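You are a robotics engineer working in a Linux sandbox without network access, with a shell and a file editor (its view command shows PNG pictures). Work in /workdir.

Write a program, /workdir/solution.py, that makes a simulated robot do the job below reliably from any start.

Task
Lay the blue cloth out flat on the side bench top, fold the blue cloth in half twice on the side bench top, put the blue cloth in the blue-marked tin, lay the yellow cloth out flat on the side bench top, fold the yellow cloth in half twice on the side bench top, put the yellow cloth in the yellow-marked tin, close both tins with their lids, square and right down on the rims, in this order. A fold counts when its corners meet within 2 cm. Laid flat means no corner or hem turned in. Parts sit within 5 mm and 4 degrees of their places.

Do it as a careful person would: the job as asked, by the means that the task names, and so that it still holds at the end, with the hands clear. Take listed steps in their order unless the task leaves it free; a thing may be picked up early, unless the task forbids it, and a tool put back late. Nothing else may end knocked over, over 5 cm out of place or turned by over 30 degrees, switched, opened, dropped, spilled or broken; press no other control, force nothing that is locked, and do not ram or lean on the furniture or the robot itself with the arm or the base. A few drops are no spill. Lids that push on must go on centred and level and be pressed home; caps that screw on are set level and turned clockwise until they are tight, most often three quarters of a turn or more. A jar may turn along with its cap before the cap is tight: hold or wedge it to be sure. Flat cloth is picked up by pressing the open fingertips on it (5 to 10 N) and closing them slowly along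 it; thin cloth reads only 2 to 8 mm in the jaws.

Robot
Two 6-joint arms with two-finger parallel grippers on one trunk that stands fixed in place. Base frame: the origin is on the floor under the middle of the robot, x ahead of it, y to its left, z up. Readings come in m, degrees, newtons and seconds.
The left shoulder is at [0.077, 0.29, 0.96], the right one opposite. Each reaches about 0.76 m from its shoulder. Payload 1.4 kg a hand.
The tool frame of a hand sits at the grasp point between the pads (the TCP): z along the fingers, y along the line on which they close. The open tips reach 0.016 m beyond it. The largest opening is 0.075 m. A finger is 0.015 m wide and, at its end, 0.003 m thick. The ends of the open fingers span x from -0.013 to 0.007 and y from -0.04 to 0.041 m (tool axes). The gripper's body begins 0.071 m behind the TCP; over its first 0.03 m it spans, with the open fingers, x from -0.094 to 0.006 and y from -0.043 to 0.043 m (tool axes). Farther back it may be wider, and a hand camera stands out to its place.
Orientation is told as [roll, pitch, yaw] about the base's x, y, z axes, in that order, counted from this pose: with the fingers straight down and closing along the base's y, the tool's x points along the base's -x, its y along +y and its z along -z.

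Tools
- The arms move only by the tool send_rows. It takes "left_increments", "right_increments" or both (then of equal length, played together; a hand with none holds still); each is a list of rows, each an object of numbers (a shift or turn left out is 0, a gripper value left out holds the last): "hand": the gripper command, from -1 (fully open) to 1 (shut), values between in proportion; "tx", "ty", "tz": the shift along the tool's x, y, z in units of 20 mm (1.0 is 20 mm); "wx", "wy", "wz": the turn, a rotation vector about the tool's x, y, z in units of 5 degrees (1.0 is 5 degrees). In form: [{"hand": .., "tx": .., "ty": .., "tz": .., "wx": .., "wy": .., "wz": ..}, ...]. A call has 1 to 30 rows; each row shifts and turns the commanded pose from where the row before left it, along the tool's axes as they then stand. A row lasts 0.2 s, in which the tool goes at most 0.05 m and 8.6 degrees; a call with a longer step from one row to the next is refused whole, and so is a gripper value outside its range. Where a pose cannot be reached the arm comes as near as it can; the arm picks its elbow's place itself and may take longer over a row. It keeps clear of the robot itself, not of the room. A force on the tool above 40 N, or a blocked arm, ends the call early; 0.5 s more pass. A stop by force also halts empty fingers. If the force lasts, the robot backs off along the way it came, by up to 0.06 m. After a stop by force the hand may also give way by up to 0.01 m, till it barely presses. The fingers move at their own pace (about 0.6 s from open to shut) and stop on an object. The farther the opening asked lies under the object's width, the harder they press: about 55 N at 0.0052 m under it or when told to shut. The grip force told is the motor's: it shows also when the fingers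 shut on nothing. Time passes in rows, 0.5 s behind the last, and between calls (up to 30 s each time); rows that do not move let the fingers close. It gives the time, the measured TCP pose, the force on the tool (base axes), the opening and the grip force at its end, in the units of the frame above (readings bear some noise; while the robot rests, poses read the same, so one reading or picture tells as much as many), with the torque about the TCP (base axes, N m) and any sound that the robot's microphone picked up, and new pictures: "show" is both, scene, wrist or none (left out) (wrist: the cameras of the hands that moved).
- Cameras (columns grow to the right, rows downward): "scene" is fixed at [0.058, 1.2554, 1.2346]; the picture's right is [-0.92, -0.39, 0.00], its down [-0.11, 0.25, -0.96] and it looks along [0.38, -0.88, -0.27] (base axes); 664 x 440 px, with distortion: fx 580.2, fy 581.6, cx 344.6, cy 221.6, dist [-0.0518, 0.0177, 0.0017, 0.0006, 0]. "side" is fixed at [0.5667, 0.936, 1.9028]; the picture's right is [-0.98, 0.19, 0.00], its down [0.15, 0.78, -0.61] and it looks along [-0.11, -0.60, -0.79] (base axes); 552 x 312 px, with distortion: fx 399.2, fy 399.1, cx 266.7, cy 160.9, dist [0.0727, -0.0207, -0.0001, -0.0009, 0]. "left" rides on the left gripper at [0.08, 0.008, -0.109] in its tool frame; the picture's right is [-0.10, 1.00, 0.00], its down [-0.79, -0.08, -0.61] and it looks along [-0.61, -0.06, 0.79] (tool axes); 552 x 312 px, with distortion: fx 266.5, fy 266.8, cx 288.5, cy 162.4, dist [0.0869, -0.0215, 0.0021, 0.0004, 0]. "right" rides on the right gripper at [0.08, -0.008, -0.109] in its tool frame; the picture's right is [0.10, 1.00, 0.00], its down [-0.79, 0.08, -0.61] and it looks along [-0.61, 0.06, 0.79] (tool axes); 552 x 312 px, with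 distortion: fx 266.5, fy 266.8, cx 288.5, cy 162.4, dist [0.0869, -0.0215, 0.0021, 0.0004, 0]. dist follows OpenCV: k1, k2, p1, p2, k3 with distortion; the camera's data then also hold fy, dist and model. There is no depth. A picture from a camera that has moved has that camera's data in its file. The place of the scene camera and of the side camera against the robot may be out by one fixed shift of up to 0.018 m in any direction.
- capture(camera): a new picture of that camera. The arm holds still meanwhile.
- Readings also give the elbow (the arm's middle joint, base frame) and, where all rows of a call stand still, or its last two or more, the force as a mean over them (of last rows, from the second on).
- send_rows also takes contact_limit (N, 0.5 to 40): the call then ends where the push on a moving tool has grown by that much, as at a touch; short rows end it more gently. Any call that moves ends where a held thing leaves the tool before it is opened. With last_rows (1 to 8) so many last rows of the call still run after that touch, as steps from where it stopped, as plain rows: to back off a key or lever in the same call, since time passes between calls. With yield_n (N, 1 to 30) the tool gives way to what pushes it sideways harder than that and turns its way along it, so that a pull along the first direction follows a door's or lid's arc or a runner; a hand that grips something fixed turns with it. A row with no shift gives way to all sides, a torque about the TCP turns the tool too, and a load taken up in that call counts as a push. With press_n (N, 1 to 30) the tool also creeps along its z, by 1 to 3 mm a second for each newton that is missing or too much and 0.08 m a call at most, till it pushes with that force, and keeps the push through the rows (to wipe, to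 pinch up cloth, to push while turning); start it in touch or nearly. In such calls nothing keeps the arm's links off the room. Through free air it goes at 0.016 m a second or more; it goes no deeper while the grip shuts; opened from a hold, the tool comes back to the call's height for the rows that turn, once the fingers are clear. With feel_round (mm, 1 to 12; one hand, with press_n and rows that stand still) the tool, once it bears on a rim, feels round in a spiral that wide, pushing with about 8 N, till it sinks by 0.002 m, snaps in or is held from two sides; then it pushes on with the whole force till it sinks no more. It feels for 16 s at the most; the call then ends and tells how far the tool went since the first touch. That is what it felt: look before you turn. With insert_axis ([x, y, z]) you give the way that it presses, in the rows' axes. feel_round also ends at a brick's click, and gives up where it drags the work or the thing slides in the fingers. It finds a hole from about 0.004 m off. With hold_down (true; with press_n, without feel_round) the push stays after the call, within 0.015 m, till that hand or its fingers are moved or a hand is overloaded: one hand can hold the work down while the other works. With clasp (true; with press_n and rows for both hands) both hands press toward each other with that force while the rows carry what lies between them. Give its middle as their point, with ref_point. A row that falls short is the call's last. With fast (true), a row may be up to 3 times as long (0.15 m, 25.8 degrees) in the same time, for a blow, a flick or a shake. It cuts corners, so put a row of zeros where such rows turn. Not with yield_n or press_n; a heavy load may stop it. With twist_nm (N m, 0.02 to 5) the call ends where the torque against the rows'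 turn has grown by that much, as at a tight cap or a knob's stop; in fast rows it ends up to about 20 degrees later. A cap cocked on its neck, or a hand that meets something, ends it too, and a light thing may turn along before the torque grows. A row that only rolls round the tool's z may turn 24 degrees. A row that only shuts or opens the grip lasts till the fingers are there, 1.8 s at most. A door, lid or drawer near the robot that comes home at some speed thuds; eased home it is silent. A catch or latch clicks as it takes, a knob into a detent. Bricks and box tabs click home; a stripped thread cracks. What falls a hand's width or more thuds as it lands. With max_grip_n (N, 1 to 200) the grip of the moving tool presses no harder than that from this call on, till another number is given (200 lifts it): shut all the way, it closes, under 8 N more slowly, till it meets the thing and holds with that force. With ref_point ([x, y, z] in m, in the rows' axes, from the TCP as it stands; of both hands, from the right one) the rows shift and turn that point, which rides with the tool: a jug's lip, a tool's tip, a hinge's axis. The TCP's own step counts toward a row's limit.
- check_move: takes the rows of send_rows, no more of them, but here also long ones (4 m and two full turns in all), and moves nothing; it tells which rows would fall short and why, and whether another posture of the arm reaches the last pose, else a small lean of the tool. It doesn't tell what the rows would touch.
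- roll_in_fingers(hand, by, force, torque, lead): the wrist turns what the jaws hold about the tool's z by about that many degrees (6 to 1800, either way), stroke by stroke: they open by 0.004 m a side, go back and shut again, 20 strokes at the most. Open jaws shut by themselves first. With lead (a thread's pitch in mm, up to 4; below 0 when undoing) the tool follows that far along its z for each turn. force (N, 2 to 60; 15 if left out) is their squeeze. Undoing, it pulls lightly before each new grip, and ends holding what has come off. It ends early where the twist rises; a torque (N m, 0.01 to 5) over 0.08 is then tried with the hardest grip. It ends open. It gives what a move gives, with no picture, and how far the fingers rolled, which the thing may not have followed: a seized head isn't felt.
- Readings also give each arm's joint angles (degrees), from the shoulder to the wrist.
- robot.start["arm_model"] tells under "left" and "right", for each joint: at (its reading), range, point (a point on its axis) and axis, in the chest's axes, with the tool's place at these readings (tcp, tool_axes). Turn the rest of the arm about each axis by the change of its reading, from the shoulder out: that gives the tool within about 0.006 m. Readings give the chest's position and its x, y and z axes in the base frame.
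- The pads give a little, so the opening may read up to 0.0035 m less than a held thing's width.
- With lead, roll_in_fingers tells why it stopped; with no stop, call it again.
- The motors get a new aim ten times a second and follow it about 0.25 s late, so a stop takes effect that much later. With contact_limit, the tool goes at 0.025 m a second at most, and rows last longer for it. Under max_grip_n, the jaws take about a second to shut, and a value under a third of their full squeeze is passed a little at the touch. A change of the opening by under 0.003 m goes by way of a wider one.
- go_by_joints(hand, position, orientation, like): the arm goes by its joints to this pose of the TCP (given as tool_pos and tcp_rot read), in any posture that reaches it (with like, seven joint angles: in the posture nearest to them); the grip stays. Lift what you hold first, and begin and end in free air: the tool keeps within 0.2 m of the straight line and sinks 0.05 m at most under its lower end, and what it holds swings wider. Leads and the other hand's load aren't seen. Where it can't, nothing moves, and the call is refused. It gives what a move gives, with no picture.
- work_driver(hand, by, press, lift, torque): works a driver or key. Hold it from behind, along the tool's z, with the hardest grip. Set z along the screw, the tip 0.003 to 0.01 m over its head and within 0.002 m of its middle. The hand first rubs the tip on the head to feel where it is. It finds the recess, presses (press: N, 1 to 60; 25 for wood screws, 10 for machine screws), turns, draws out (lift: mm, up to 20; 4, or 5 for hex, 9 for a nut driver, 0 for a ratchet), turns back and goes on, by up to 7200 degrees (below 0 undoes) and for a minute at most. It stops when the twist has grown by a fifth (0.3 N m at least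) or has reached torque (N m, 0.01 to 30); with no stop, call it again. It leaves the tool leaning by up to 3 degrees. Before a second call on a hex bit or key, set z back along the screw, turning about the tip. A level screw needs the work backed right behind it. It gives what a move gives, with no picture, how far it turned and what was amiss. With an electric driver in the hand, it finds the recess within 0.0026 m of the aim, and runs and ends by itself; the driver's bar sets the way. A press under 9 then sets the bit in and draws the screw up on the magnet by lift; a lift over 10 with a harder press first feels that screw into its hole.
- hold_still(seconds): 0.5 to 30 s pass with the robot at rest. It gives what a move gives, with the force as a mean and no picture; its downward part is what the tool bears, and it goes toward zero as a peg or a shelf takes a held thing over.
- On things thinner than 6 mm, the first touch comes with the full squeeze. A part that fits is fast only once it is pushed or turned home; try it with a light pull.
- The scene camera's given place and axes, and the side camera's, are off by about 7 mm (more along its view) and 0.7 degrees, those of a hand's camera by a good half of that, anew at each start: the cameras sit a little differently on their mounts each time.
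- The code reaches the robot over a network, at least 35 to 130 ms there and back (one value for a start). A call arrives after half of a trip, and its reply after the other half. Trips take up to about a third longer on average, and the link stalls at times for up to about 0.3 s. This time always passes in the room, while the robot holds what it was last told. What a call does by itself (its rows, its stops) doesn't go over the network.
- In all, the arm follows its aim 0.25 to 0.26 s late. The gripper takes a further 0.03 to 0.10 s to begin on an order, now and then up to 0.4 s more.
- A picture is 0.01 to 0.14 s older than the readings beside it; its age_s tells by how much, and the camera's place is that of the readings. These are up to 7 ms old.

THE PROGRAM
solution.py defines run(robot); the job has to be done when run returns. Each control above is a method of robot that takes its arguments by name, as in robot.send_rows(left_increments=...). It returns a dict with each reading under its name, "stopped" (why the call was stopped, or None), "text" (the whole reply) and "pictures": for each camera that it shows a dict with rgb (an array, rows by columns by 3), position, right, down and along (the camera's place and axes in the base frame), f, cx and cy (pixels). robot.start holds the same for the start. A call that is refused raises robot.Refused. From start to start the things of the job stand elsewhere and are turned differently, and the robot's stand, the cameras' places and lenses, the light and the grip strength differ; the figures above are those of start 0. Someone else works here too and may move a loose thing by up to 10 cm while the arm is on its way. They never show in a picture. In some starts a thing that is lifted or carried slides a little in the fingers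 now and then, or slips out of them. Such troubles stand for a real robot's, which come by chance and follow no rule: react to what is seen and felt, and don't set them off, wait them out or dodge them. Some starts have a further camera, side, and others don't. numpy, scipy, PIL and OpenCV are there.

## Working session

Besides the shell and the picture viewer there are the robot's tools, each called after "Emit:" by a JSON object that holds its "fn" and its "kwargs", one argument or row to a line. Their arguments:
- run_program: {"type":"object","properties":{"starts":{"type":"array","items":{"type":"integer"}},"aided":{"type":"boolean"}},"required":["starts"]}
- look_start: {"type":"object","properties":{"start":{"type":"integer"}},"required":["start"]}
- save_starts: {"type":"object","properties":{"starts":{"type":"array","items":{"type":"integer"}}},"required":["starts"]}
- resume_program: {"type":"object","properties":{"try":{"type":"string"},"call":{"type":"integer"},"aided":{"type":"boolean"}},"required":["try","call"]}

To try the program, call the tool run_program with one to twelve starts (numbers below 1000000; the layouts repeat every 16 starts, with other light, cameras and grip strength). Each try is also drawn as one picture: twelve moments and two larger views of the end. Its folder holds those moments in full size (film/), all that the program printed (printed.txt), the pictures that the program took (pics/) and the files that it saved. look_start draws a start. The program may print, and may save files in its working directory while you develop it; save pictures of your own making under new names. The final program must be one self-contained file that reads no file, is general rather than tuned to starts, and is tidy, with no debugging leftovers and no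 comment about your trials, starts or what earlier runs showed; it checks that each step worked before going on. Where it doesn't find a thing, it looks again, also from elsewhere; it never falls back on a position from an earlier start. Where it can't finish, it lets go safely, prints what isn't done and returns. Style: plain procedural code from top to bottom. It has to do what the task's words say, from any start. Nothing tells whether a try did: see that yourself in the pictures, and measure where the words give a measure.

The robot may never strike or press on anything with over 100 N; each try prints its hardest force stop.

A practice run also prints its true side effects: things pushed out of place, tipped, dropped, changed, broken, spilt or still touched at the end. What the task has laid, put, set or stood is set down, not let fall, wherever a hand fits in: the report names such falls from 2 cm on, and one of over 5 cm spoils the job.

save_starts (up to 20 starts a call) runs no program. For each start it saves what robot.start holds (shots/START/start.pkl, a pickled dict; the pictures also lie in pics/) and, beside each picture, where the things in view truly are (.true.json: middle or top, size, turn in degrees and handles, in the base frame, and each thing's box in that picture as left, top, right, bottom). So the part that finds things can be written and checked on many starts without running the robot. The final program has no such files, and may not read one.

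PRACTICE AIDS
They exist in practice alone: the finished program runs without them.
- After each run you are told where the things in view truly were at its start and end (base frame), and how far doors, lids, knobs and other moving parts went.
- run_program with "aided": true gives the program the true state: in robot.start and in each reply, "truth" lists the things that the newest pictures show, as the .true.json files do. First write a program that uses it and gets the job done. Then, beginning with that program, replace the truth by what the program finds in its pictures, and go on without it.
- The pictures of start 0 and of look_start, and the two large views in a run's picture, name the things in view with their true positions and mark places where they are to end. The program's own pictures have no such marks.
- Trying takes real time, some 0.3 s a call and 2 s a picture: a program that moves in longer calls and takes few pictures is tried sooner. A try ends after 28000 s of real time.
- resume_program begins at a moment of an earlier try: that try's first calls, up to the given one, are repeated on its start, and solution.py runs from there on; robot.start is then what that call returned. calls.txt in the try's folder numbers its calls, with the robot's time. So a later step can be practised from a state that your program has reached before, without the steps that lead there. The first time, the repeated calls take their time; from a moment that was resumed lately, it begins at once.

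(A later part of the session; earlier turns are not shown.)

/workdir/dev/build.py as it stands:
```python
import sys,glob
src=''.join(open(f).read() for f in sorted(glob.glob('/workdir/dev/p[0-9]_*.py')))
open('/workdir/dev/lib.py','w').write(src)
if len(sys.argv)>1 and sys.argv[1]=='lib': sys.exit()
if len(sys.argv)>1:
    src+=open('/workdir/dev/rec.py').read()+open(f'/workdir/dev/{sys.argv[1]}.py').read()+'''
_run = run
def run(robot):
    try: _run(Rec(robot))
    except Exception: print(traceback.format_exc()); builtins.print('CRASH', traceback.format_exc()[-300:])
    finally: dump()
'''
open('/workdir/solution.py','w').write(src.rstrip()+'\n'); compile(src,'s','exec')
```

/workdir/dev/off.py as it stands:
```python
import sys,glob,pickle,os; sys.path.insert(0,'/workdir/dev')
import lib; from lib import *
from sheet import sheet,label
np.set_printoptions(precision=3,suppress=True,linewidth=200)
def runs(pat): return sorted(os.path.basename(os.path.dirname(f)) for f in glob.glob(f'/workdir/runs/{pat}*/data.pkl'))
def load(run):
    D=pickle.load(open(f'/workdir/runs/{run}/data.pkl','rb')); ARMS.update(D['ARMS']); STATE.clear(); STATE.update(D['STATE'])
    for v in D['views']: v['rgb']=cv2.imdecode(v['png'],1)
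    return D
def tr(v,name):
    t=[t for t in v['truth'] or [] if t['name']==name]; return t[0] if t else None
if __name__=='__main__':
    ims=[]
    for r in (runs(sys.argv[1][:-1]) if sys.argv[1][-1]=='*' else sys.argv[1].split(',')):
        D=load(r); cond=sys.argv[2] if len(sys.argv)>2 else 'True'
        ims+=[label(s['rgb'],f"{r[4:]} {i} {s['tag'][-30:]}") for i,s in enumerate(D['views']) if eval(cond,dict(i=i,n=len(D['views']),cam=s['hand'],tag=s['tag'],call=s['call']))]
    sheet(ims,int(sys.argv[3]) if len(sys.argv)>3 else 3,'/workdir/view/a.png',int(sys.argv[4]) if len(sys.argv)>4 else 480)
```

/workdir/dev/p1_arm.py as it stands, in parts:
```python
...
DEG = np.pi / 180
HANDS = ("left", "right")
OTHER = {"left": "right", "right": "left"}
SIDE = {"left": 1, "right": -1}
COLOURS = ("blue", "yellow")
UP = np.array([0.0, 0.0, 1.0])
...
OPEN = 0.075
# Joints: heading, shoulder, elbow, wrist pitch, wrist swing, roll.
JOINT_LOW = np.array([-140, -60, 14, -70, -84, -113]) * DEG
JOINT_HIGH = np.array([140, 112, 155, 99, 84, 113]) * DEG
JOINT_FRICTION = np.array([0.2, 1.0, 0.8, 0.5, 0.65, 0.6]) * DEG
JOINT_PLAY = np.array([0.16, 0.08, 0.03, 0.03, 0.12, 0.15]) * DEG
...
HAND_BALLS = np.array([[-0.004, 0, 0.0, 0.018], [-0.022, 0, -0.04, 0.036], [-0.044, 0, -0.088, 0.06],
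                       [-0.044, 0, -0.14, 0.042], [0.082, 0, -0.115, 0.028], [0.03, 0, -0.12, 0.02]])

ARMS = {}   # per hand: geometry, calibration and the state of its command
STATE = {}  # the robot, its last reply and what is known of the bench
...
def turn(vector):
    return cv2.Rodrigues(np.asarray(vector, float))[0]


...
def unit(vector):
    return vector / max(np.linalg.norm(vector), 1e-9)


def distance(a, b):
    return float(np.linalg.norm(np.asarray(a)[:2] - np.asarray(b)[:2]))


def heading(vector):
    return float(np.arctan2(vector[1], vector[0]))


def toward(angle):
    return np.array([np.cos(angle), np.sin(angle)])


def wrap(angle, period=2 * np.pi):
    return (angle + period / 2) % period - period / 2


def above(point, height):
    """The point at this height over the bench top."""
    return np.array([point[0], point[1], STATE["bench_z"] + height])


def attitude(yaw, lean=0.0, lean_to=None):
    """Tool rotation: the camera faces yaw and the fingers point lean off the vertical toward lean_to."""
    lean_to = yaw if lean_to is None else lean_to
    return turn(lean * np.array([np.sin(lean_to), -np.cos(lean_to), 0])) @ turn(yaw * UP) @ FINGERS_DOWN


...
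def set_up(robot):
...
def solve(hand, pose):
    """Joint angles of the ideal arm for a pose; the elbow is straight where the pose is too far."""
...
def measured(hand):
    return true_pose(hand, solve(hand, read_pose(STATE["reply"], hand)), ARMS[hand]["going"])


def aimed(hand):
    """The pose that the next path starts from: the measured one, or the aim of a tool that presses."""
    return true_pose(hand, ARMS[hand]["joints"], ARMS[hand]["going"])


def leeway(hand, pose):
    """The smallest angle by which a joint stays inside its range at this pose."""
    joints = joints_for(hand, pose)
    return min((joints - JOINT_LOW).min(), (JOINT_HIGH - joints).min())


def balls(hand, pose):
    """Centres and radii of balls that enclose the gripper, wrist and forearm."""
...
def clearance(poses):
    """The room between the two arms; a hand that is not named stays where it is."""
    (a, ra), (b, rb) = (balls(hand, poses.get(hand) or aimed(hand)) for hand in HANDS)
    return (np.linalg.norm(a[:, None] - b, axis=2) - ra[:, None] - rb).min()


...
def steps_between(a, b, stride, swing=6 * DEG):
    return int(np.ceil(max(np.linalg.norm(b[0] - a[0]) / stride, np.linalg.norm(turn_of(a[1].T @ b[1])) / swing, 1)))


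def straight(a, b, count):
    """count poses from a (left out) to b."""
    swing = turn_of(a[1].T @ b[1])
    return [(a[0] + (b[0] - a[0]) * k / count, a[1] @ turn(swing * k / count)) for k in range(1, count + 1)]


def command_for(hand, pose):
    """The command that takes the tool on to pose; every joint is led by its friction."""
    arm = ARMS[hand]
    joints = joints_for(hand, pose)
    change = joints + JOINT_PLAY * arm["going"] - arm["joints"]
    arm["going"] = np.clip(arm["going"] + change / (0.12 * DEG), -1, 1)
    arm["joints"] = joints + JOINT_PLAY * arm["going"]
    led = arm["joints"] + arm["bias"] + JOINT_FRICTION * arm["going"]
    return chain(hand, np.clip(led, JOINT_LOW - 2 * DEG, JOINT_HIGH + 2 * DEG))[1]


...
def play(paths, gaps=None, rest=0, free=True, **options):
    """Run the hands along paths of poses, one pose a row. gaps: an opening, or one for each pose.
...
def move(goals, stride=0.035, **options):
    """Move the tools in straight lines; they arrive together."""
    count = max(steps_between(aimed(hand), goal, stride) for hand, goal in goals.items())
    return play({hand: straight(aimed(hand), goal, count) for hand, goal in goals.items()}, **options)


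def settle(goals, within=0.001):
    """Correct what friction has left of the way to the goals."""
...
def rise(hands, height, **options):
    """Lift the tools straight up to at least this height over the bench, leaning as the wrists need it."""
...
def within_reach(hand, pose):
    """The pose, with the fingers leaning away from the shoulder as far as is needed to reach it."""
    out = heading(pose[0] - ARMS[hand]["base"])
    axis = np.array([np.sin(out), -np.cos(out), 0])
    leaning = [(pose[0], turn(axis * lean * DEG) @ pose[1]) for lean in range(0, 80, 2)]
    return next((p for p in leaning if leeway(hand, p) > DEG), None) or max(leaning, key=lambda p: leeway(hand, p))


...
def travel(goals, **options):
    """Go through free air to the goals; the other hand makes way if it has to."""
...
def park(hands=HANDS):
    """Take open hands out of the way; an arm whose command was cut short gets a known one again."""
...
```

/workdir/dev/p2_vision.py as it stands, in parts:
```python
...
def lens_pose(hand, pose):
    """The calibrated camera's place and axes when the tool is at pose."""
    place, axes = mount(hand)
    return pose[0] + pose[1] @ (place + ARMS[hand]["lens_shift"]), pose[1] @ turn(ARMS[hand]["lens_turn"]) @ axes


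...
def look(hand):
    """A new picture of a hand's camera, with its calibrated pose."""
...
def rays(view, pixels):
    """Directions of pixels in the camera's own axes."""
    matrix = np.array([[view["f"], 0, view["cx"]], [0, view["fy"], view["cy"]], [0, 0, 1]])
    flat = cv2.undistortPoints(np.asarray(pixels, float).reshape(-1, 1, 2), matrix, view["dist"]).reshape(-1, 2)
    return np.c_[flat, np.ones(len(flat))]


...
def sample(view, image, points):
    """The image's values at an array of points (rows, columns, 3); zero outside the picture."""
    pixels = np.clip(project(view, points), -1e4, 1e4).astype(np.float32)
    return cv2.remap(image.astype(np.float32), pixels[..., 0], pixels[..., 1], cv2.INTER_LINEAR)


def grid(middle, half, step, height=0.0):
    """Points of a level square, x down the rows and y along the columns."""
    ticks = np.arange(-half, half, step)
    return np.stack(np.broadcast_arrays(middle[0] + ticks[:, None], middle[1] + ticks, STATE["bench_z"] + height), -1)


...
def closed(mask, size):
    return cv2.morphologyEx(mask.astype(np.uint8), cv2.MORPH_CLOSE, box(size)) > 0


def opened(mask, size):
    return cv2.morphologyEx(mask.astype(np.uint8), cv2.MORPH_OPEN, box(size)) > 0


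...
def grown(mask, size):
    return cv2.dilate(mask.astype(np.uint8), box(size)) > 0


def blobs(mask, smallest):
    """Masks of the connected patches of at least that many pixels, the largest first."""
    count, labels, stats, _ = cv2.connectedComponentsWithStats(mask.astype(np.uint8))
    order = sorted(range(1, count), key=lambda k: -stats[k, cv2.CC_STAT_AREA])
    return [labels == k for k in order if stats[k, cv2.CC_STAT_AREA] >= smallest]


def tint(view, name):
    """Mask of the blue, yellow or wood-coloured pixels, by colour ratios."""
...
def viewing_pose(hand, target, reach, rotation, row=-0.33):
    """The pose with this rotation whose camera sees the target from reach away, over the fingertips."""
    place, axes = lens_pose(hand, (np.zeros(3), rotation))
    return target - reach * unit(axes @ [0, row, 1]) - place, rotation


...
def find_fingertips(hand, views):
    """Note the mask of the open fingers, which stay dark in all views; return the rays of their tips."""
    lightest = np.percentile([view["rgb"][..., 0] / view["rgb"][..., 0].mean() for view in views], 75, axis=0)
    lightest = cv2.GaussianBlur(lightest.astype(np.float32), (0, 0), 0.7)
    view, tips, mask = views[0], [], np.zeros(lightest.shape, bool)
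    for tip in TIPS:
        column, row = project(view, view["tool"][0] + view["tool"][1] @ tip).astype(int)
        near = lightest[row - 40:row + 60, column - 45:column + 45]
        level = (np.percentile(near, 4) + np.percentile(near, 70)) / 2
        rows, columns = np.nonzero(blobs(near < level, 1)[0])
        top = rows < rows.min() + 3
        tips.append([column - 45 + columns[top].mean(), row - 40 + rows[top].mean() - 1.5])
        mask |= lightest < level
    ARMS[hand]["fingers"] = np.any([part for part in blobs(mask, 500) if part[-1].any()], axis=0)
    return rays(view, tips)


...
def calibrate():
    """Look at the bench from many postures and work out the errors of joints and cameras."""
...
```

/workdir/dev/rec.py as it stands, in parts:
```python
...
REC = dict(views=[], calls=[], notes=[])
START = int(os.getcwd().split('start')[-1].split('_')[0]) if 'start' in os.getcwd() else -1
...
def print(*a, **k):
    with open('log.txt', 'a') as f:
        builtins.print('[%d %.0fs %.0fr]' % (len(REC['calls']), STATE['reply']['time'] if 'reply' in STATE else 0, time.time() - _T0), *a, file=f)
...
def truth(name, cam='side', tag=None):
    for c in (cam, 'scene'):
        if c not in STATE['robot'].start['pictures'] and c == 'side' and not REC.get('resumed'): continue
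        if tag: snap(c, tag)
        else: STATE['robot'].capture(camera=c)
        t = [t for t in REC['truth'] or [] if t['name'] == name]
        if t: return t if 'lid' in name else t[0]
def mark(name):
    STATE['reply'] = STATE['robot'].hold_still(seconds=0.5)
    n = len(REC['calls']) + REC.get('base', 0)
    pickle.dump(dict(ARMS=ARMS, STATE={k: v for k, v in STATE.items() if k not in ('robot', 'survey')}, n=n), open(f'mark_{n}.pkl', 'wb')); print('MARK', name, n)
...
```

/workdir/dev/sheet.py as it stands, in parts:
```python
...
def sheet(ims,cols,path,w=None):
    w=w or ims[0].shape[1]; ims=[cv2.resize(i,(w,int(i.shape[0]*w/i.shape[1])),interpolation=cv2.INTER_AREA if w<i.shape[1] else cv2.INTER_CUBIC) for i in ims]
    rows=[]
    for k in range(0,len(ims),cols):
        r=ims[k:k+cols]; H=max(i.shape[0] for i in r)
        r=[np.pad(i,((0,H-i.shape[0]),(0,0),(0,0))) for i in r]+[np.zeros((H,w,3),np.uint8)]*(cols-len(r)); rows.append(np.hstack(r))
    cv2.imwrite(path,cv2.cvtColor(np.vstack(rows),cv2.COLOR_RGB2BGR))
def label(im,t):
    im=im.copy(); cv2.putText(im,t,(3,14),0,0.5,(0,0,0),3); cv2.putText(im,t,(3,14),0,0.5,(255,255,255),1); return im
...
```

```bash
cd /workdir
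python3 - <<'EOF'
s=open('dev/p1_arm.py').read()
s=s.replace("JOINT_LOW = np.array([-140, -60, 14, -70, -84, -113]) * DEG","JOINT_LOW = np.array([-140, -60, 42, -70, -84, -113]) * DEG  # a straighter elbow follows badly")
s=s.replace("np.array([0.2, 1.0, 0.8, 0.5, 0.65, 0.6])","np.array([0.3, 1.3, 0.75, 0.55, 0.55, 0.65])")
s=s.replace("np.clip(led, JOINT_LOW - 2 * DEG, JOINT_HIGH + 2 * DEG)","np.clip(led, JOINT_LOW - np.array([2, 2, 25, 2, 2, 2]) * DEG, JOINT_HIGH + 2 * DEG)")
s=s.replace("[0.082, 0, -0.115, 0.028]","[0.087, 0, -0.119, 0.022]")
open('dev/p1_arm.py','w').write(s)
EOF
cat > dev/p3_cloth.py <<'EOF'

# ---------------------------------------------------------------- seeing cloth

CLOTH = 0.24  # side of a cloth
TIN, TIN_HEIGHT = 0.168, 0.04
MAP_STEP = 0.001


def cloth_pixels(view, colour):
    """Mask of the pixels that are more than half cloth of this colour."""
    red, green, blue = np.moveaxis(np.log(cv2.GaussianBlur(view["rgb"].astype(np.float32), (0, 0), 0.8) + 4), 2, 0)
    half = blue - red > 0.03 if colour == "blue" else green - blue > 0.66
    return half & grown(opened(tint(view, colour), 2), 3)


def in_tins(points, margin):
    """Mask of the points that lie over a tin or within the margin of one."""
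    a, b = STATE["tins"].values()
    along = unit(b - a)
    off = points[..., :2] - (a + b) / 2
    return (np.abs(off @ along) < (distance(a, b) + TIN) / 2 + margin) & (np.abs(off @ [-along[1], along[0]]) < TIN / 2 + margin)


def find_bench(views):
    """Note the bench's nearest and farthest x."""
    points = grid(np.mean(list(STATE["tins"].values()), axis=0) + [0, 0.1], 0.45, 0.004)
    wood = sum(sample(view, tint(view, "wood"), points) for view in views)
    seen = sum(sample(view, ~ARMS[view["hand"]]["fingers"], points) for view in views)
    top = blobs(opened((wood > 0.6 * seen) & (seen > 1.5), 3), 1)[0]
    rows = np.nonzero(top.sum(1) > 20)[0]
    STATE["near"], STATE["far"] = points[rows[0], 0, 0], points[rows[-1], 0, 0]


def cloth_shape(views, colour, middle, half=0.26, height=0.001, step=MAP_STEP, inside_tin=False):
    """The cloth's footprint as the views agree on it, or None."""
    points = grid(middle, half, step, height)
    cloth, bare = [], []
    for view in views:
        own = cloth_pixels(view, colour)
        ground = tint(view, "wood") | tint(view, COLOURS[colour == "blue"])
        if inside_tin:
            ground = ~grown(ARMS[view["hand"]]["fingers"], 5)
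        cloth.append(sample(view, own, points))
        bare.append(sample(view, grown(opened(ground & ~own, 2), 5) & ~own, points))
    cloth, bare = np.sum(cloth, axis=0), np.sum(bare, axis=0)
    share = cloth / np.maximum(cloth + bare, 0.9)
    mask = cv2.GaussianBlur(share, (0, 0), 0.8) > 1 - 0.5 / np.sqrt(np.maximum(cloth + bare, 1))
    parts = blobs(closed(mask, 3) & (in_tins(points, 0.0) == inside_tin), 0.0008 / step ** 2)
    if not parts:
        return None
    contour = max(cv2.findContours(parts[0].astype(np.uint8), cv2.RETR_EXTERNAL, cv2.CHAIN_APPROX_NONE)[0], key=len)[:, 0]
    ring = ndimage.gaussian_filter1d(points[contour[:, 1], contour[:, 0], :2], 1.0, axis=0, mode="wrap")
    ring = np.vstack([ring, ring[:1]])
    length = np.r_[0, np.cumsum(np.linalg.norm(np.diff(ring, axis=0), axis=1))]
    outline = np.stack([np.interp(np.arange(0, length[-1], 0.001), length, ring[:, k]) for k in (0, 1)], -1)
    filled = ndimage.binary_fill_holes(parts[0])
    return dict(outline=outline, points=points[..., :2], mask=filled, area=filled.sum() * step ** 2,
                middle=points[filled][:, :2].mean(0), bare=bare, disputed=np.minimum(np.minimum(cloth, bare), 1))


def cross(a, b):
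    return a[..., 0] * b[..., 1] - a[..., 1] * b[..., 0]


def fit_line(points):
    """A point on the best line, its direction from the first point to the last, and the scatter about it."""
    middle = points.mean(0)
    way = np.linalg.svd(points - middle, full_matrices=False)[2][0]
    return middle, way * np.sign(way @ (points[-1] - points[0])), cross(points - middle, way).std()


def meeting(a, b):
    """Where two lines (point, direction) meet."""
    return a[0] + a[1] * cross(b[0] - a[0], b[1]) / (cross(a[1], b[1]) or 1e-9)


def find_corners(shape):
    """The outline's vertices. Their doubt is small where two flat, straight hems meet at a right angle."""
    outline = shape["outline"]
    ahead, behind = np.roll(outline, -14, 0) - outline, outline - np.roll(outline, 14, 0)
    bend = ndimage.gaussian_filter1d(np.arctan2(cross(behind, ahead), (ahead * behind).sum(1)), 1.5, mode="wrap")
    corners = []
    for k in np.nonzero((bend > 30 * DEG) & (bend == ndimage.maximum_filter1d(bend, 25, mode="wrap")))[0]:
        a, b = (fit_line(outline[(k + way * np.arange(4, 24)) % len(outline)]) for way in (1, -1))
        blunt = distance(meeting(a, b), outline[k])
        near = np.linalg.norm(shape["points"] - outline[k], axis=2) < 0.022
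        corner = dict(at=meeting(a, b) if blunt < 0.004 else outline[k], index=k, inward=heading(a[1] + b[1]),
                      angle=np.arccos(np.clip(a[1] @ b[1], -1, 1)), blunt=blunt, rough=a[2] + b[2],
                      raised=shape["disputed"][near].mean(), hidden=(shape["bare"][near & ~shape["mask"]] < 0.5).mean())
        corner["doubt"] = (abs(corner["angle"] - 90 * DEG) / (12 * DEG) + min(blunt, 0.01) / 0.003 + corner["rough"] / 0.001
                           + corner["raised"] / 0.06 + corner["hidden"] / 0.2)
        corners.append(corner)
    return sorted(corners, key=lambda corner: corner["doubt"])


def plan_views(hand, targets, count, reach):
    """Poses from which the hand's camera sees the targets steeply and from different sides."""
    middle = above((targets.min(0) + targets.max(0)) / 2, 0)
    targets = np.c_[targets, np.full(len(targets), STATE["bench_z"])]
    out = heading(middle - ARMS[hand]["base"])
    clear = np.pad(~grown(ARMS[hand]["fingers"], 9)[4:-4, 4:-4], 4)
    options = []
    for yaw, lean, tip, row, far in itertools.product(range(-90, 91, 30), (-36, -24, -12, 0, 15), (0, 15, 30),
                                                      (-0.36, -0.25), (reach, 1.2 * reach)):
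        rotation = turn(tip * DEG * np.array([np.sin(out), -np.cos(out), 0])) @ attitude(out + yaw * DEG, lean * DEG)
        pose = viewing_pose(hand, middle, far, rotation, row)
        if leeway(hand, pose) < DEG or pose[0][2] < STATE["bench_z"] + 0.09:
            continue
        if ARMS[OTHER[hand]]["gap"] < OPEN and clearance({hand: pose}) < 0.05:
            continue
        view = dict(ARMS[hand]["lens"])
        view["place"], view["axes"] = lens_pose(hand, pose)
        way = unit(view["place"] - middle)
        options.append((pose, way, sample(view, clear, targets[None])[0] * way[2] * (reach / far) ** 0.5))
    poses, ways, wanted = [], [], np.ones(len(targets))
    for _ in range(count if options else 0):
        pose, way, seen = max(options, key=lambda o: (o[2] @ wanted) * (0.3 + min([0.5] + [distance(o[1], w) for w in ways])))
        poses.append(pose)
        ways.append(way)
        wanted *= np.where(seen > 0, 0.35, 1)
    poses.sort(key=lambda pose: solve(hand, pose)[5])
    return poses if ARMS[hand]["joints"][5] < 0 else poses[::-1]


def views_of(hand, targets, count, reach):
    views = []
    for pose in plan_views(hand, targets, count, reach):
        travel({hand: pose}, gaps={hand: OPEN}, rest=2)
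        views.append(look(hand))
    return views


def around(middle, radius):
    return np.array([middle[:2] + radius * toward(angle) for angle in np.arange(0, 360, 20) * DEG])


def survey_cloth(colour, hand, targets, height=0.001, reach=0.36):
    """Look at the cloth that is expected within the targets until all of its outline has been seen."""
    views, shape = [], None
    for count in (3, 2, 2):
        views += views_of(hand, targets, count, reach)
        middle = targets.mean(0) if shape is None else shape["middle"]
        shape = cloth_shape(views, colour, middle, height=height) if views else None
        if shape is None:
            targets, reach = around(middle, 0.25), 0.4
            continue
        unseen = grown(shape["mask"], 11) & ~grown(shape["mask"], 7) & (shape["bare"] < 0.5) \
            & ~in_tins(shape["points"], 0.02) & (shape["points"][..., 0] > STATE["near"] + 0.01)
        if unseen.sum() < 30:
            break
        targets = shape["points"][unseen][::unseen.sum() // 30]
    if shape is not None:
        STATE["cloths"][colour] = shape["outline"][::25]
    return shape


def find_cloths(views):
    """Note roughly where the cloths lie."""
    middle = np.mean(list(STATE["tins"].values()), axis=0)
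    for colour in COLOURS:
        shape = cloth_shape(views, colour, middle + [0, 0.35], 0.5, 0.01, 0.004)
        if shape is not None:
            STATE["cloths"][colour] = shape["outline"][::25]


def search_bench():
    """Sweep the left hand's camera along the bench for the cloths."""
    x = (STATE["near"] + STATE["far"]) / 2
    y = max(tin[1] for tin in STATE["tins"].values())
    find_cloths([view for spot in ([x - 0.1, y + 0.3], [x - 0.1, y + 0.52], [x + 0.08, y + 0.5])
                 for view in views_of("left", around(np.array(spot), 0.15), 1, 0.42)])


# ---------------------------------------------------------------- pinching cloth

TIP = np.array([0.002, 0.0, 0.014])  # between the fingertips, tool frame
PRESS = 0.018  # an aim this far under the bench top presses with about 8 N


def tip_pose(spot, height, rotation):
    return above(spot, height) - rotation @ TIP, rotation


def tip_of(pose):
    return pose[0] + pose[1] @ TIP


def yaw_of(rotation):
    return heading(rotation[:, 1]) - np.pi / 2


def clear_of_tins(hand, pose):
    centres, radii = balls(hand, pose)
    low = centres[:, 2] - radii < STATE["bench_z"] + TIN_HEIGHT + 0.003
    return not any(in_tins(centre, radius * 0.8) for centre, radius in zip(centres[low], radii[low]))


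def pinch_rotation(hand, spot, yaw, least=0):
    """The most upright rotation with this yaw and level fingertips that works at spot, or None."""
    for lean in sorted(range(-24, 43, 3), key=lambda lean: abs(lean - least)):
        rotation = attitude(yaw, lean * DEG)
        if all(leeway(hand, tip_pose(spot, height, rotation)) > DEG for height in (-0.01, 0.06)) \
                and clear_of_tins(hand, tip_pose(spot, 0, rotation)):
            return rotation
    return None


def hover(grips, gap, height=0.04):
    """Bring the fingertips over their spots; grips: {hand: (spot, rotation)}."""
    travel({hand: within_reach(hand, tip_pose(spot, 0.09, rotation)) for hand, (spot, rotation) in grips.items()},
           gaps={hand: gap for hand in grips})
    move({hand: tip_pose(spot, height, rotation) for hand, (spot, rotation) in grips.items()}, rest=2)


def pinch(grips, press=PRESS):
    """Press the hovering fingertips on the cloth and shut them slowly; tell whether all hold cloth."""
    low = {hand: tip_pose(spot, 0.016, rotation) for hand, (spot, rotation) in grips.items()}
    move(low, stride=0.012, rest=2)
    settle(low, 0.0025)
    down = {hand: tip_pose(spot, -press, rotation) for hand, (spot, rotation) in grips.items()}
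    play({hand: straight(aimed(hand), down[hand], 4) + [down[hand]] * 7 for hand in grips}, free=False,
         gaps={hand: np.r_[[ARMS[hand]["gap"]] * 5, np.linspace(ARMS[hand]["gap"], 0, 6)] for hand in grips})
    return all(holds(hand) for hand in grips)


def holds(hand):
    return STATE["reply"][hand + "_finger_gap"] > 0.0004


def release(hands, gap=0.03):
    """Open the fingers where they are and lift them off."""
    play({hand: [aimed(hand)] * 2 for hand in hands}, gaps={hand: [gap / 2, gap] for hand in hands}, free=False)
    rise(hands, 0.08, stride=0.02)


def carrying(hand, spot, height, yaw, lean=0.0):
    """A pose that holds the fingertips there, as upright as the arm allows."""
    out = heading(above(spot, 0) - ARMS[hand]["base"])
    poses = [tip_pose(spot, height, turn(more * DEG * np.array([np.sin(out), -np.cos(out), 0])) @ attitude(yaw, lean))
             for more in range(0, 80, 2)]
    return next((pose for pose in poses if leeway(hand, pose) > DEG), None) or max(poses, key=lambda p: leeway(hand, p))


def carry(routes, stride=0.025, **options):
    """Move the fingertips through waypoints (x, y, height, yaw); the hands pass them together."""
    paths = {hand: [] for hand in routes}
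    last = {hand: aimed(hand) for hand in routes}
    for k in range(len(next(iter(routes.values())))):
        goals = {hand: carrying(hand, route[k][:2], *route[k][2:]) for hand, route in routes.items()}
        count = max(steps_between(last[hand], goals[hand], stride) for hand in routes)
        for hand in routes:
            paths[hand] += [within_reach(hand, pose) for pose in straight(last[hand], goals[hand], count)]
        last = goals
    return play(paths, **options) and all(holds(hand) for hand in routes)


# ---------------------------------------------------------------- laying flat

INSET = 0.02  # from a corner to the middle of its pinch


def work_spot(colour):
    """The middle of the place for the flat cloth: near the robot, between the tins and the other cloth."""
    x = max(STATE["near"] + 0.025, ARMS["left"]["base"][0] + 0.2) + CLOTH / 2
    edge = max(tin[1] for tin in STATE["tins"].values()) + TIN / 2
    room = CLOTH + 0.14
    for other, outline in STATE["cloths"].items():
        beside = outline[np.abs(outline[:, 0] - x) < CLOTH / 2 + 0.07]
        if other != colour and len(beside):
            room = min(room, beside[:, 1].min() - edge)
    return np.array([x, edge + max(room / 2 + 0.005, CLOTH / 2 + 0.035)])


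def corner_grips(hand, corner, final_inward):
    """Ways (cost, spot, rotation, final yaw) to pinch a corner that is to end pointing inward that way."""
    spot = corner["at"] + INSET * toward(corner["inward"])
    options = []
    for yaw in np.arange(-165, 166, 15) * DEG:
        rotation = pinch_rotation(hand, spot, yaw)
        if rotation is not None:
            natural = -SIDE[hand] * 25 * DEG
            wanted = wrap(yaw + final_inward - corner["inward"] - natural)
            final = np.clip(wanted, -75 * DEG, 75 * DEG)
            cost = abs(wanted - final) + 0.2 * abs(final) + 0.5 * np.arccos(min(-rotation[2, 2], 1)) \
                + 0.8 * abs(wrap(yaw + CLOSING - corner["inward"], np.pi))
            options.append((cost, spot, rotation, natural + final))
    return sorted(options, key=lambda option: option[0])


CLOSING = np.pi / 2


def pinch_corners(colour, corners, rotations):
    """Hover over the corners, find each again from close by and pinch them."""
    def grips():
        return {hand: (c["at"] + INSET * toward(c["inward"]), rotations[hand]) for hand, c in corners.items()}

    hover(grips(), 0.034)
    corners = dict(corners)
    for hand, corner in corners.items():
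        shape = cloth_shape([look(hand)], colour, corner["at"], 0.07)
        if shape is None or np.linalg.norm(shape["points"][shape["mask"]] - grips()[hand][0], axis=1).min() > 0.006:
            return False
        again = [c for c in find_corners(shape) if distance(c["at"], corner["at"]) < 0.008 and c["doubt"] < 4]
        if again and corner["raised"] < 0.08:
            corners[hand] = again[0]
    return pinch(grips())


def give_up_hold(hands):
    """Set down whatever the hands hold and let go."""
    routes = {hand: [np.r_[tip_of(measured(hand))[:2], 0.02, yaw_of(aimed(hand)[1])]] for hand in hands if holds(hand)}
    if routes:
        carry(routes)
    release(hands)


def spread(middle, way, yaws):
    """Lift the cloth by two corners, pull their edge taut and lay it down moving along x that way (+1, -1)."""
    def row(x, width, height):
        return {hand: np.array([x, middle[1] + SIDE[hand] * width / 2, height, yaws[hand]]) for hand in HANDS}

    def through(*rows):
        return {hand: [each[hand] for each in rows] for hand in HANDS}

    now = {hand: np.r_[tip_of(measured(hand))[:2], 0.06, wrap(yaw_of(aimed(hand)[1]))] for hand in HANDS}
    width = np.clip(distance(*now.values()), 0.17, CLOTH - 0.035)
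    first, last = middle[0] - way * (CLOTH / 2 + 0.06), middle[0] + way * (CLOTH / 2 - 0.015)
    top = row(first, width, CLOTH + 0.05)
    half = {hand: (now[hand] + top[hand]) / 2 + [0, 0, 0.07, 0] for hand in HANDS}
    if not carry(through(now, half, top), stride=0.03, rest=1):
        return False
    if not carry(through(row(first, CLOTH, CLOTH + 0.05)), stride=0.006, rest=3, free=False):
        return False
    width = distance(*(tip_of(measured(hand)) for hand in HANDS))
    print("taut at", width, STATE["reply"]["left_mean force"], STATE["reply"]["right_mean force"])
    DEV("taut")
    width -= 0.004
    return carry(through(row(first, width, CLOTH + 0.01), row(first + way * 0.07, width, CLOTH - 0.04),
                         row(last - way * 0.015, width, 0.025), row(last, width, 0.006)), stride=0.02, free=False)


def open_out(colour, shape):
    """Draw the heap out by one corner, take a second corner with the other hand and spread the cloth."""
    middle = work_spot(colour)
    options = [(corner["doubt"] + 0.5 * grip[0], corner, grip) for corner in find_corners(shape)[:6]
               for grip in corner_grips("left", corner, -45 * DEG)[:1]]
    if not options:
        return False
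    _, corner, (_, spot, rotation, yaw) = min(options, key=lambda option: option[0])
    DEV("A", corner)
    if not pinch_corners(colour, {"left": corner}, {"left": rotation}):
        return False
    tail, head = middle + [0.08, -0.11], middle + [-0.08, 0.17]
    mean_yaw = (wrap(yaw_of(rotation)) + yaw) / 2
    if not carry({"left": [np.r_[spot, 0.05, wrap(yaw_of(rotation))], np.r_[(shape["middle"] + spot) / 2, 0.25, mean_yaw],
                           np.r_[(shape["middle"] + tail) / 2, 0.36, yaw], np.r_[tail, 0.35, yaw]]}, stride=0.03, rest=3):
        return False
    if not carry({"left": [np.r_[0.8 * tail + 0.2 * head, 0.28, yaw], np.r_[head, 0.02, yaw]]}):
        return False
    shape = survey_cloth(colour, "right", around(0.72 * tail + 0.28 * head, 0.1), reach=0.3)
    if shape is None:
        return False
    held = tip_of(measured("left"))
    options = [(min(corner["doubt"], 8) + 0.5 * grip[0] + max(abs(distance(corner["at"], held) - 0.9 * CLOTH) - 0.02, 0) / 0.008,
                corner, grip) for corner in find_corners(shape) if abs(distance(corner["at"], held) - 0.9 * CLOTH) < 0.07
               for grip in corner_grips("right", corner, 45 * DEG)
               if clearance({"right": tip_pose(grip[1], 0.02, grip[2])}) > 0.015]
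    if not options:
        return False
    _, corner, (_, spot, rotation, other_yaw) = min(options, key=lambda option: option[0])
    DEV("B", corner)
    return pinch_corners(colour, {"right": corner}, {"right": rotation}) and spread(middle, -1, {"left": yaw, "right": other_yaw})


def spread_again(colour, shape):
    """Spread a mostly open cloth by the two best neighbouring corners; None if there is no such pair."""
    options = []
    for a, b in itertools.permutations(find_corners(shape)[:6], 2):
        edge = a["at"] - b["at"]
        if not 0.72 * CLOTH < np.linalg.norm(edge) < 1.08 * CLOTH or unit(edge)[1] < -0.3:
            continue
        way = 1 if cross(edge, shape["middle"] - b["at"]) > 0 else -1
        inward = (90 + 45 * way) * DEG
        for left, right in itertools.product(corner_grips("left", a, -inward)[:5], corner_grips("right", b, inward)[:5]):
            if clearance({"left": tip_pose(left[1], 0.02, left[2]), "right": tip_pose(right[1], 0.02, right[2])}) > 0.015:
                options.append((a["doubt"] + b["doubt"] + left[0] + right[0] + 2 * (1 - unit(edge)[1]), a, b, left, right, way))
    if not options:
        return None
    _, a, b, left, right, way = min(options, key=lambda option: option[0])
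    DEV("A", a), DEV("B", b), print("way", way)
    return pinch_corners(colour, {"left": a, "right": b}, {"left": left[2], "right": right[2]}) \
        and spread(work_spot(colour), way, {"left": left[3], "right": right[3]})

EOF
python3 - <<'EOF'
s=open('/workdir/dev/p2_vision.py').read()
s=s.replace("""    return rays(view, tips)
""","""    ARMS[hand]["lens"] = {key: view[key] for key in ("f", "fy", "cx", "cy", "dist")}
    return rays(view, tips)
""")
open('/workdir/dev/p2_vision.py','w').write(s)
EOF
cat >> dev/rec.py <<'EOF'
def frame_fix(robot):
    T={t['name']:t for t in robot.start.get('truth') or []}
    if 'blue-marked tin' not in T or 'yellow-marked tin' not in T: return
    a,b=(np.array(T[c+'-marked tin']['top'][:2]) for c in COLOURS); p,q=(STATE['tins'][c] for c in COLOURS)
    R=turn(UP*(heading(q-p)-heading(b-a)))[:2,:2]; STATE['fix']=(R,(p+q)/2-R@(a+b)/2)
def mine(P):
    P=np.array(P,float); R,t=STATE['fix']; return np.concatenate([P[...,:2]@R.T+t,P[...,2:]-0.73],-1)
def DEV(tag,corner=None):
    if corner is not None: print(tag,{k:np.round(v,3).tolist() for k,v in corner.items()})
    if 'fix' not in STATE: return
    t=truth(STATE['colour']+' cloth',tag=None if corner is not None else tag,cam='side' if corner is not None else 'scene')
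    if t is None: return
    c=mine(t['own_corners'])
    if corner is not None: d=np.linalg.norm(c[:,:2]-corner['at'],axis=1); print('   true corner',d.argmin(),'off %.0f mm z %.0f'%(d.min()*1e3,c[d.argmin(),2]*1e3))
    else: print(tag,'open',t['lies_open'],'top %.0f'%((t['top_z']-.73)*1e3),'sides',np.round(np.linalg.norm(c-np.roll(c,1,0),axis=1)*1e3),'diag',np.round(np.linalg.norm(c[:2]-c[2:],axis=1)*1e3),'z',np.round(c[:,2]*1e3),'gaps',[STATE['reply'][h+'_finger_gap'] for h in HANDS])
    return t
_cloth_shape=cloth_shape
def cloth_shape(views,*a,**k):
    s=_cloth_shape(views,*a,**k); REC.setdefault('shapes',[]).append(([v.get('id') for v in views],a,k,sys._getframe(1).f_code.co_name)); return s
def begin(robot):
    set_up(robot); calibrate(); frame_fix(robot); STATE['cloths']={}; find_bench(STATE['survey']); search_bench(); print('bench',STATE['near'],STATE['far'],{c:o.mean(0) for c,o in STATE['cloths'].items()}); mark('cal')
EOF
cat > dev/x_flat.py <<'EOF'
def run(robot):
    global CLOSING
    CLOSING=[np.pi/2,0][START//2%2]
    begin(robot); colour=STATE['colour']='blue'
    for k in range(4):
        shape=survey_cloth(colour,'left',STATE['cloths'][colour]); t=DEV('state'); print('area',shape['area']/CLOTH**2); mark('state')
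        if k==3: break
        done=spread_again(colour,shape) if shape['area']>0.6*CLOTH**2 else None
        if done is None: done=open_out(colour,shape)
        print('done',done); DEV('laid')
        (release if done else give_up_hold)(HANDS)
        play({h:[aimed(h)] for h in HANDS},gaps={h:OPEN for h in HANDS}); park(['right'])
EOF
cat > dev/shapes.py <<'EOF'
from off import *
def mine(P):
    P=np.array(P,float); R,t=STATE['fix']; return np.concatenate([P[...,:2]@R.T+t,P[...,2:]-0.73],-1)
def draw(D,ent,half=0.19,text=''):
    ids,a,k,by=ent; V=[D['views'][i] for i in ids]; s=cloth_shape(V,*a,**k)
    if s is None: return np.zeros((380,380,3),np.uint8)
    st=half/190; P=grid(s['middle'],half,st,k.get('height',0.001))[:380,:380]; im=np.zeros(P.shape,np.float32); 
    for v in sorted(V,key=lambda v:unit(v['place']-above(s['middle'],0))[2]):
        w=sample(v,~grown(ARMS[v['hand']]['fingers'],5),P)[...,None]>.9; im=np.where(w,sample(v,v['rgb'],P),im)
    im=np.ascontiguousarray(np.clip(im*1.3,0,255).astype(np.uint8)[::-1,::-1]); px=lambda p:tuple(int(x) for x in 379-((p[:2]-P[0,0,:2])/st)[::-1])
    for p in s['outline'][::4]: cv2.circle(im,px(p),0,(255,255,255))
    for c in find_corners(s): cv2.circle(im,px(c['at']),3,(255,0,0)); cv2.putText(im,'%.1f'%c['doubt'],px(c['at']-0.02*toward(c['inward'])+[-.004,.012]),0,.45,(255,255,255),1)
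    t=[t for t in (tr(v,a[0]+' cloth') for v in V) if t]
    if t and 'fix' in STATE:
        for c in mine(t[-1]['own_corners']): cv2.drawMarker(im,px(c),(0,255,0),0,7)
    return label(im,text+' a=%.2f'%(s['area']/CLOTH**2))
def finals(D):
    E=[e for e in D.get('shapes',[]) if e[3] not in('find_cloths',) and len(e[0])>1]
    return [e for e,n in zip(E,E[1:]+[None]) if n is None or n[0][0]!=e[0][0]]
if __name__=='__main__':
    ims=[]
    for r in (runs(sys.argv[1][:-1]) if sys.argv[1][-1]=='*' else sys.argv[1].split(',')):
        D=load(r); E=finals(D)
        ims+=[draw(D,e,text=f"{r[9:]}: v{e[0][0]} c{D['views'][e[0][-1]]['call']}") for i,e in enumerate(E) if eval(sys.argv[2] if len(sys.argv)>2 else 'True',dict(i=i,n=len(E),colour=e[1][0],call=D['views'][e[0][-1]]['call'],tag=D['views'][e[0][-1]]['tag']))]
    sheet(ims,int(sys.argv[3]) if len(sys.argv)>3 else 6,'/workdir/view/a.png',int(sys.argv[4]) if len(sys.argv)>4 else 300)
EOF
python3 dev/build.py x_flat
```

```text
(no output)
```

Emit:
{"fn": "run_program", "kwargs": {
  "starts": [0,2,4,6],
  "aided": true
}}

```text
start 0: the program ran to its end; ended at 359 s after 174 calls; force stops 0; side effects: none; picture: runs/007_start0/film.png
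truly, at the start (base frame, m): blue cloth middle [0.391, 0.293, 0.744], its own corners [[0.364, 0.39, 0.733], [0.393, 0.325, 0.731], [0.427, 0.254, 0.742], [0.334, 0.336, 0.731]], 29% lying open; side bench top top [0.534, -0.04, 0.73], turned -90.0 degrees; blue-marked tin top [0.404, -0.22, 0.733], turned -90.0 degrees; yellow cloth middle [0.631, 0.311, 0.746], its own corners [[0.539, 0.385, 0.738], [0.576, 0.339, 0.731], [0.733, 0.276, 0.731], [0.698, 0.356, 0.732]], 30% lying open; yellow-marked tin top [0.586, -0.22, 0.733], turned -90.0 degrees; square tin lid middle [0.395, -0.431, 0.747], turned -93.0 degrees; square tin lid middle [0.638, -0.43, 0.747], turned 92.0 degrees; strapped tin pair middle [0.495, -0.22, 0.75], turned -90.0 degrees
truly, at the end (base frame, m): blue cloth middle [0.391, 0.206, 0.747], its own corners [[0.496, 0.208, 0.731], [0.386, 0.108, 0.731], [0.439, 0.166, 0.731], [0.349, 0.262, 0.731]], 29% lying open; side bench top top [0.534, -0.04, 0.73], turned -90.0 degrees; blue-marked tin top [0.404, -0.22, 0.733], turned -90.0 degrees; yellow cloth middle [0.631, 0.311, 0.746], its own corners [[0.539, 0.385, 0.738], [0.576, 0.339, 0.731], [0.733, 0.276, 0.731], [0.698, 0.356, 0.732]], 30% lying open; yellow-marked tin top [0.586, -0.22, 0.733], turned -90.0 degrees; square tin lid middle [0.395, -0.431, 0.747], turned -93.0 degrees; square tin lid middle [0.638, -0.43, 0.747], turned 92.0 degrees; strapped tin pair middle [0.495, -0.22, 0.75], turned -90.0 degrees
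solution.py:723: RuntimeWarning: Mean of empty slice.
  raised=shape["disputed"][near].mean(), hidden=(shape["bare"][near & ~shape["mask"]] < 0.5).mean())
  ret = ret.dtype.type(ret / rcount)

start 2: the program ran to its end; ended at 383 s after 201 calls; force stops 0; side effects: none; picture: runs/007_start2/film.png
truly, at the start (base frame, m): blue cloth middle [0.307, 0.226, 0.745], its own corners [[0.269, 0.335, 0.731], [0.321, 0.257, 0.731], [0.359, 0.08, 0.731], [0.24, 0.247, 0.733]], 42% lying open; side bench top top [0.484, -0.04, 0.73], turned -90.0 degrees; blue-marked tin top [0.354, -0.22, 0.733], turned -90.0 degrees; yellow cloth middle [0.537, 0.342, 0.744], its own corners [[0.426, 0.349, 0.731], [0.479, 0.336, 0.731], [0.64, 0.364, 0.731], [0.564, 0.425, 0.731]], 31% lying open; yellow-marked tin top [0.536, -0.22, 0.733], turned -90.0 degrees; square tin lid middle [0.396, -0.425, 0.747], turned -178.0 degrees; square tin lid middle [0.645, -0.42, 0.747], turned 7.0 degrees; strapped tin pair middle [0.445, -0.22, 0.75], turned -90.0 degrees
truly, at the end (base frame, m): blue cloth middle [0.348, 0.386, 0.741], its own corners [[0.375, 0.278, 0.743], [0.298, 0.385, 0.73], [0.285, 0.383, 0.758], [0.321, 0.346, 0.731]], 28% lying open; side bench top top [0.484, -0.04, 0.73], turned -90.0 degrees; blue-marked tin top [0.354, -0.22, 0.733], turned -90.0 degrees; yellow cloth middle [0.537, 0.342, 0.744], its own corners [[0.424, 0.344, 0.731], [0.479, 0.336, 0.731], [0.64, 0.364, 0.731], [0.564, 0.425, 0.731]], 32% lying open; yellow-marked tin top [0.536, -0.22, 0.733], turned -90.0 degrees; square tin lid middle [0.396, -0.425, 0.747], turned -178.0 degrees; square tin lid middle [0.645, -0.42, 0.747], turned 7.0 degrees; strapped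 tin pair middle [0.445, -0.22, 0.75], turned -90.0 degrees

start 4: the program ran to its end; ended at 207 s after 151 calls; force stops 0; side effects: none; picture: runs/007_start4/film.png
truly, at the start (base frame, m): blue cloth middle [0.264, 0.274, 0.744], its own corners [[0.217, 0.357, 0.731], [0.272, 0.301, 0.731], [0.297, 0.221, 0.746], [0.225, 0.326, 0.731]], 30% lying open; side bench top top [0.434, 0.01, 0.73], turned -90.0 degrees; blue-marked tin top [0.304, -0.17, 0.733], turned -90.0 degrees; yellow cloth middle [0.51, 0.283, 0.744], its own corners [[0.408, 0.342, 0.732], [0.432, 0.307, 0.731], [0.611, 0.282, 0.731], [0.588, 0.325, 0.732]], 27% lying open; yellow-marked tin top [0.486, -0.17, 0.733], turned -90.0 degrees; square tin lid middle [0.279, -0.377, 0.747], turned -93.0 degrees; square tin lid middle [0.581, -0.374, 0.747], turned -97.0 degrees; strapped tin pair middle [0.395, -0.17, 0.75], turned -90.0 degrees
truly, at the end (base frame, m): blue cloth middle [0.264, 0.274, 0.744], its own corners [[0.217, 0.357, 0.731], [0.272, 0.301, 0.731], [0.297, 0.221, 0.746], [0.225, 0.326, 0.731]], 30% lying open; side bench top top [0.434, 0.01, 0.73], turned -90.0 degrees; blue-marked tin top [0.304, -0.17, 0.733], turned -90.0 degrees; yellow cloth middle [0.51, 0.283, 0.744], its own corners [[0.408, 0.342, 0.732], [0.432, 0.307, 0.731], [0.611, 0.282, 0.731], [0.588, 0.325, 0.732]], 27% lying open; yellow-marked tin top [0.486, -0.17, 0.733], turned -90.0 degrees; square tin lid middle [0.279, -0.377, 0.747], turned -93.0 degrees; square tin lid middle [0.581, -0.374, 0.747], turned -97.0 degrees; strapped tin pair middle [0.395, -0.17, 0.75], turned -90.0 degrees
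solution.py:723: RuntimeWarning: Mean of empty slice.
  raised=shape["disputed"][near].mean(), hidden=(shape["bare"][near & ~shape["mask"]] < 0.5).mean())
  ret = ret.dtype.type(ret / rcount)

start 6: the program ran to its end; ended at 261 s after 136 calls; force stops 0; side effects: blue polisher on the floor; picture: runs/007_start6/film.png
truly, at the start (base frame, m): blue cloth middle [0.386, 0.224, 0.745], its own corners [[0.341, 0.307, 0.731], [0.382, 0.243, 0.731], [0.387, 0.202, 0.757], [0.324, 0.278, 0.731]], 31% lying open; side bench top top [0.534, -0.14, 0.73], turned -90.0 degrees; blue-marked tin top [0.404, -0.32, 0.733], turned -90.0 degrees; yellow cloth middle [0.571, 0.174, 0.748], its own corners [[0.51, 0.262, 0.731], [0.531, 0.204, 0.731], [0.648, 0.132, 0.733], [0.535, 0.2, 0.758]], 21% lying open; yellow-marked tin top [0.586, -0.32, 0.733], turned -90.0 degrees; square tin lid middle [0.398, -0.525, 0.747], turned -80.0 degrees; square tin lid middle [0.645, -0.525, 0.747], turned -100.0 degrees; strapped tin pair middle [0.495, -0.32, 0.75], turned -90.0 degrees
truly, at the end (base frame, m): blue cloth middle [0.316, 0.411, 0.016], its own corners [[0.183, 0.469, 0.001], [0.345, 0.48, 0.0], [0.363, 0.312, 0.01], [0.337, 0.428, 0.001]], 34% lying open; side bench top top [0.534, -0.14, 0.73], turned -90.0 degrees; blue-marked tin top [0.403, -0.317, 0.733], turned -92.0 degrees; yellow cloth middle [0.571, 0.174, 0.748], its own corners [[0.51, 0.262, 0.731], [0.531, 0.204, 0.731], [0.648, 0.132, 0.733], [0.535, 0.2, 0.758]], 21% lying open; yellow-marked tin top [0.585, -0.323, 0.733], turned -92.0 degrees; square tin lid middle [0.398, -0.525, 0.747], turned -80.0 degrees; square tin lid middle [0.645, -0.525, 0.747], turned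 -100.0 degrees; strapped tin pair middle [0.494, -0.32, 0.75], turned -92.0 degrees
solution.py:723: RuntimeWarning: Mean of empty slice.
  raised=shape["disputed"][near].mean(), hidden=(shape["bare"][near & ~shape["mask"]] < 0.5).mean())
  ret = ret.dtype.type(ret / rcount)
CRASH 1102, in run
    shape=survey_cloth(colour,'left',STATE['cloths'][colour]); t=DEV('state'); print('area',shape['area']/CLOTH**2); mark('state')
                                                                                            ~~~~~^^^^^^^^
TypeError: 'NoneType' object is not subscriptable
```

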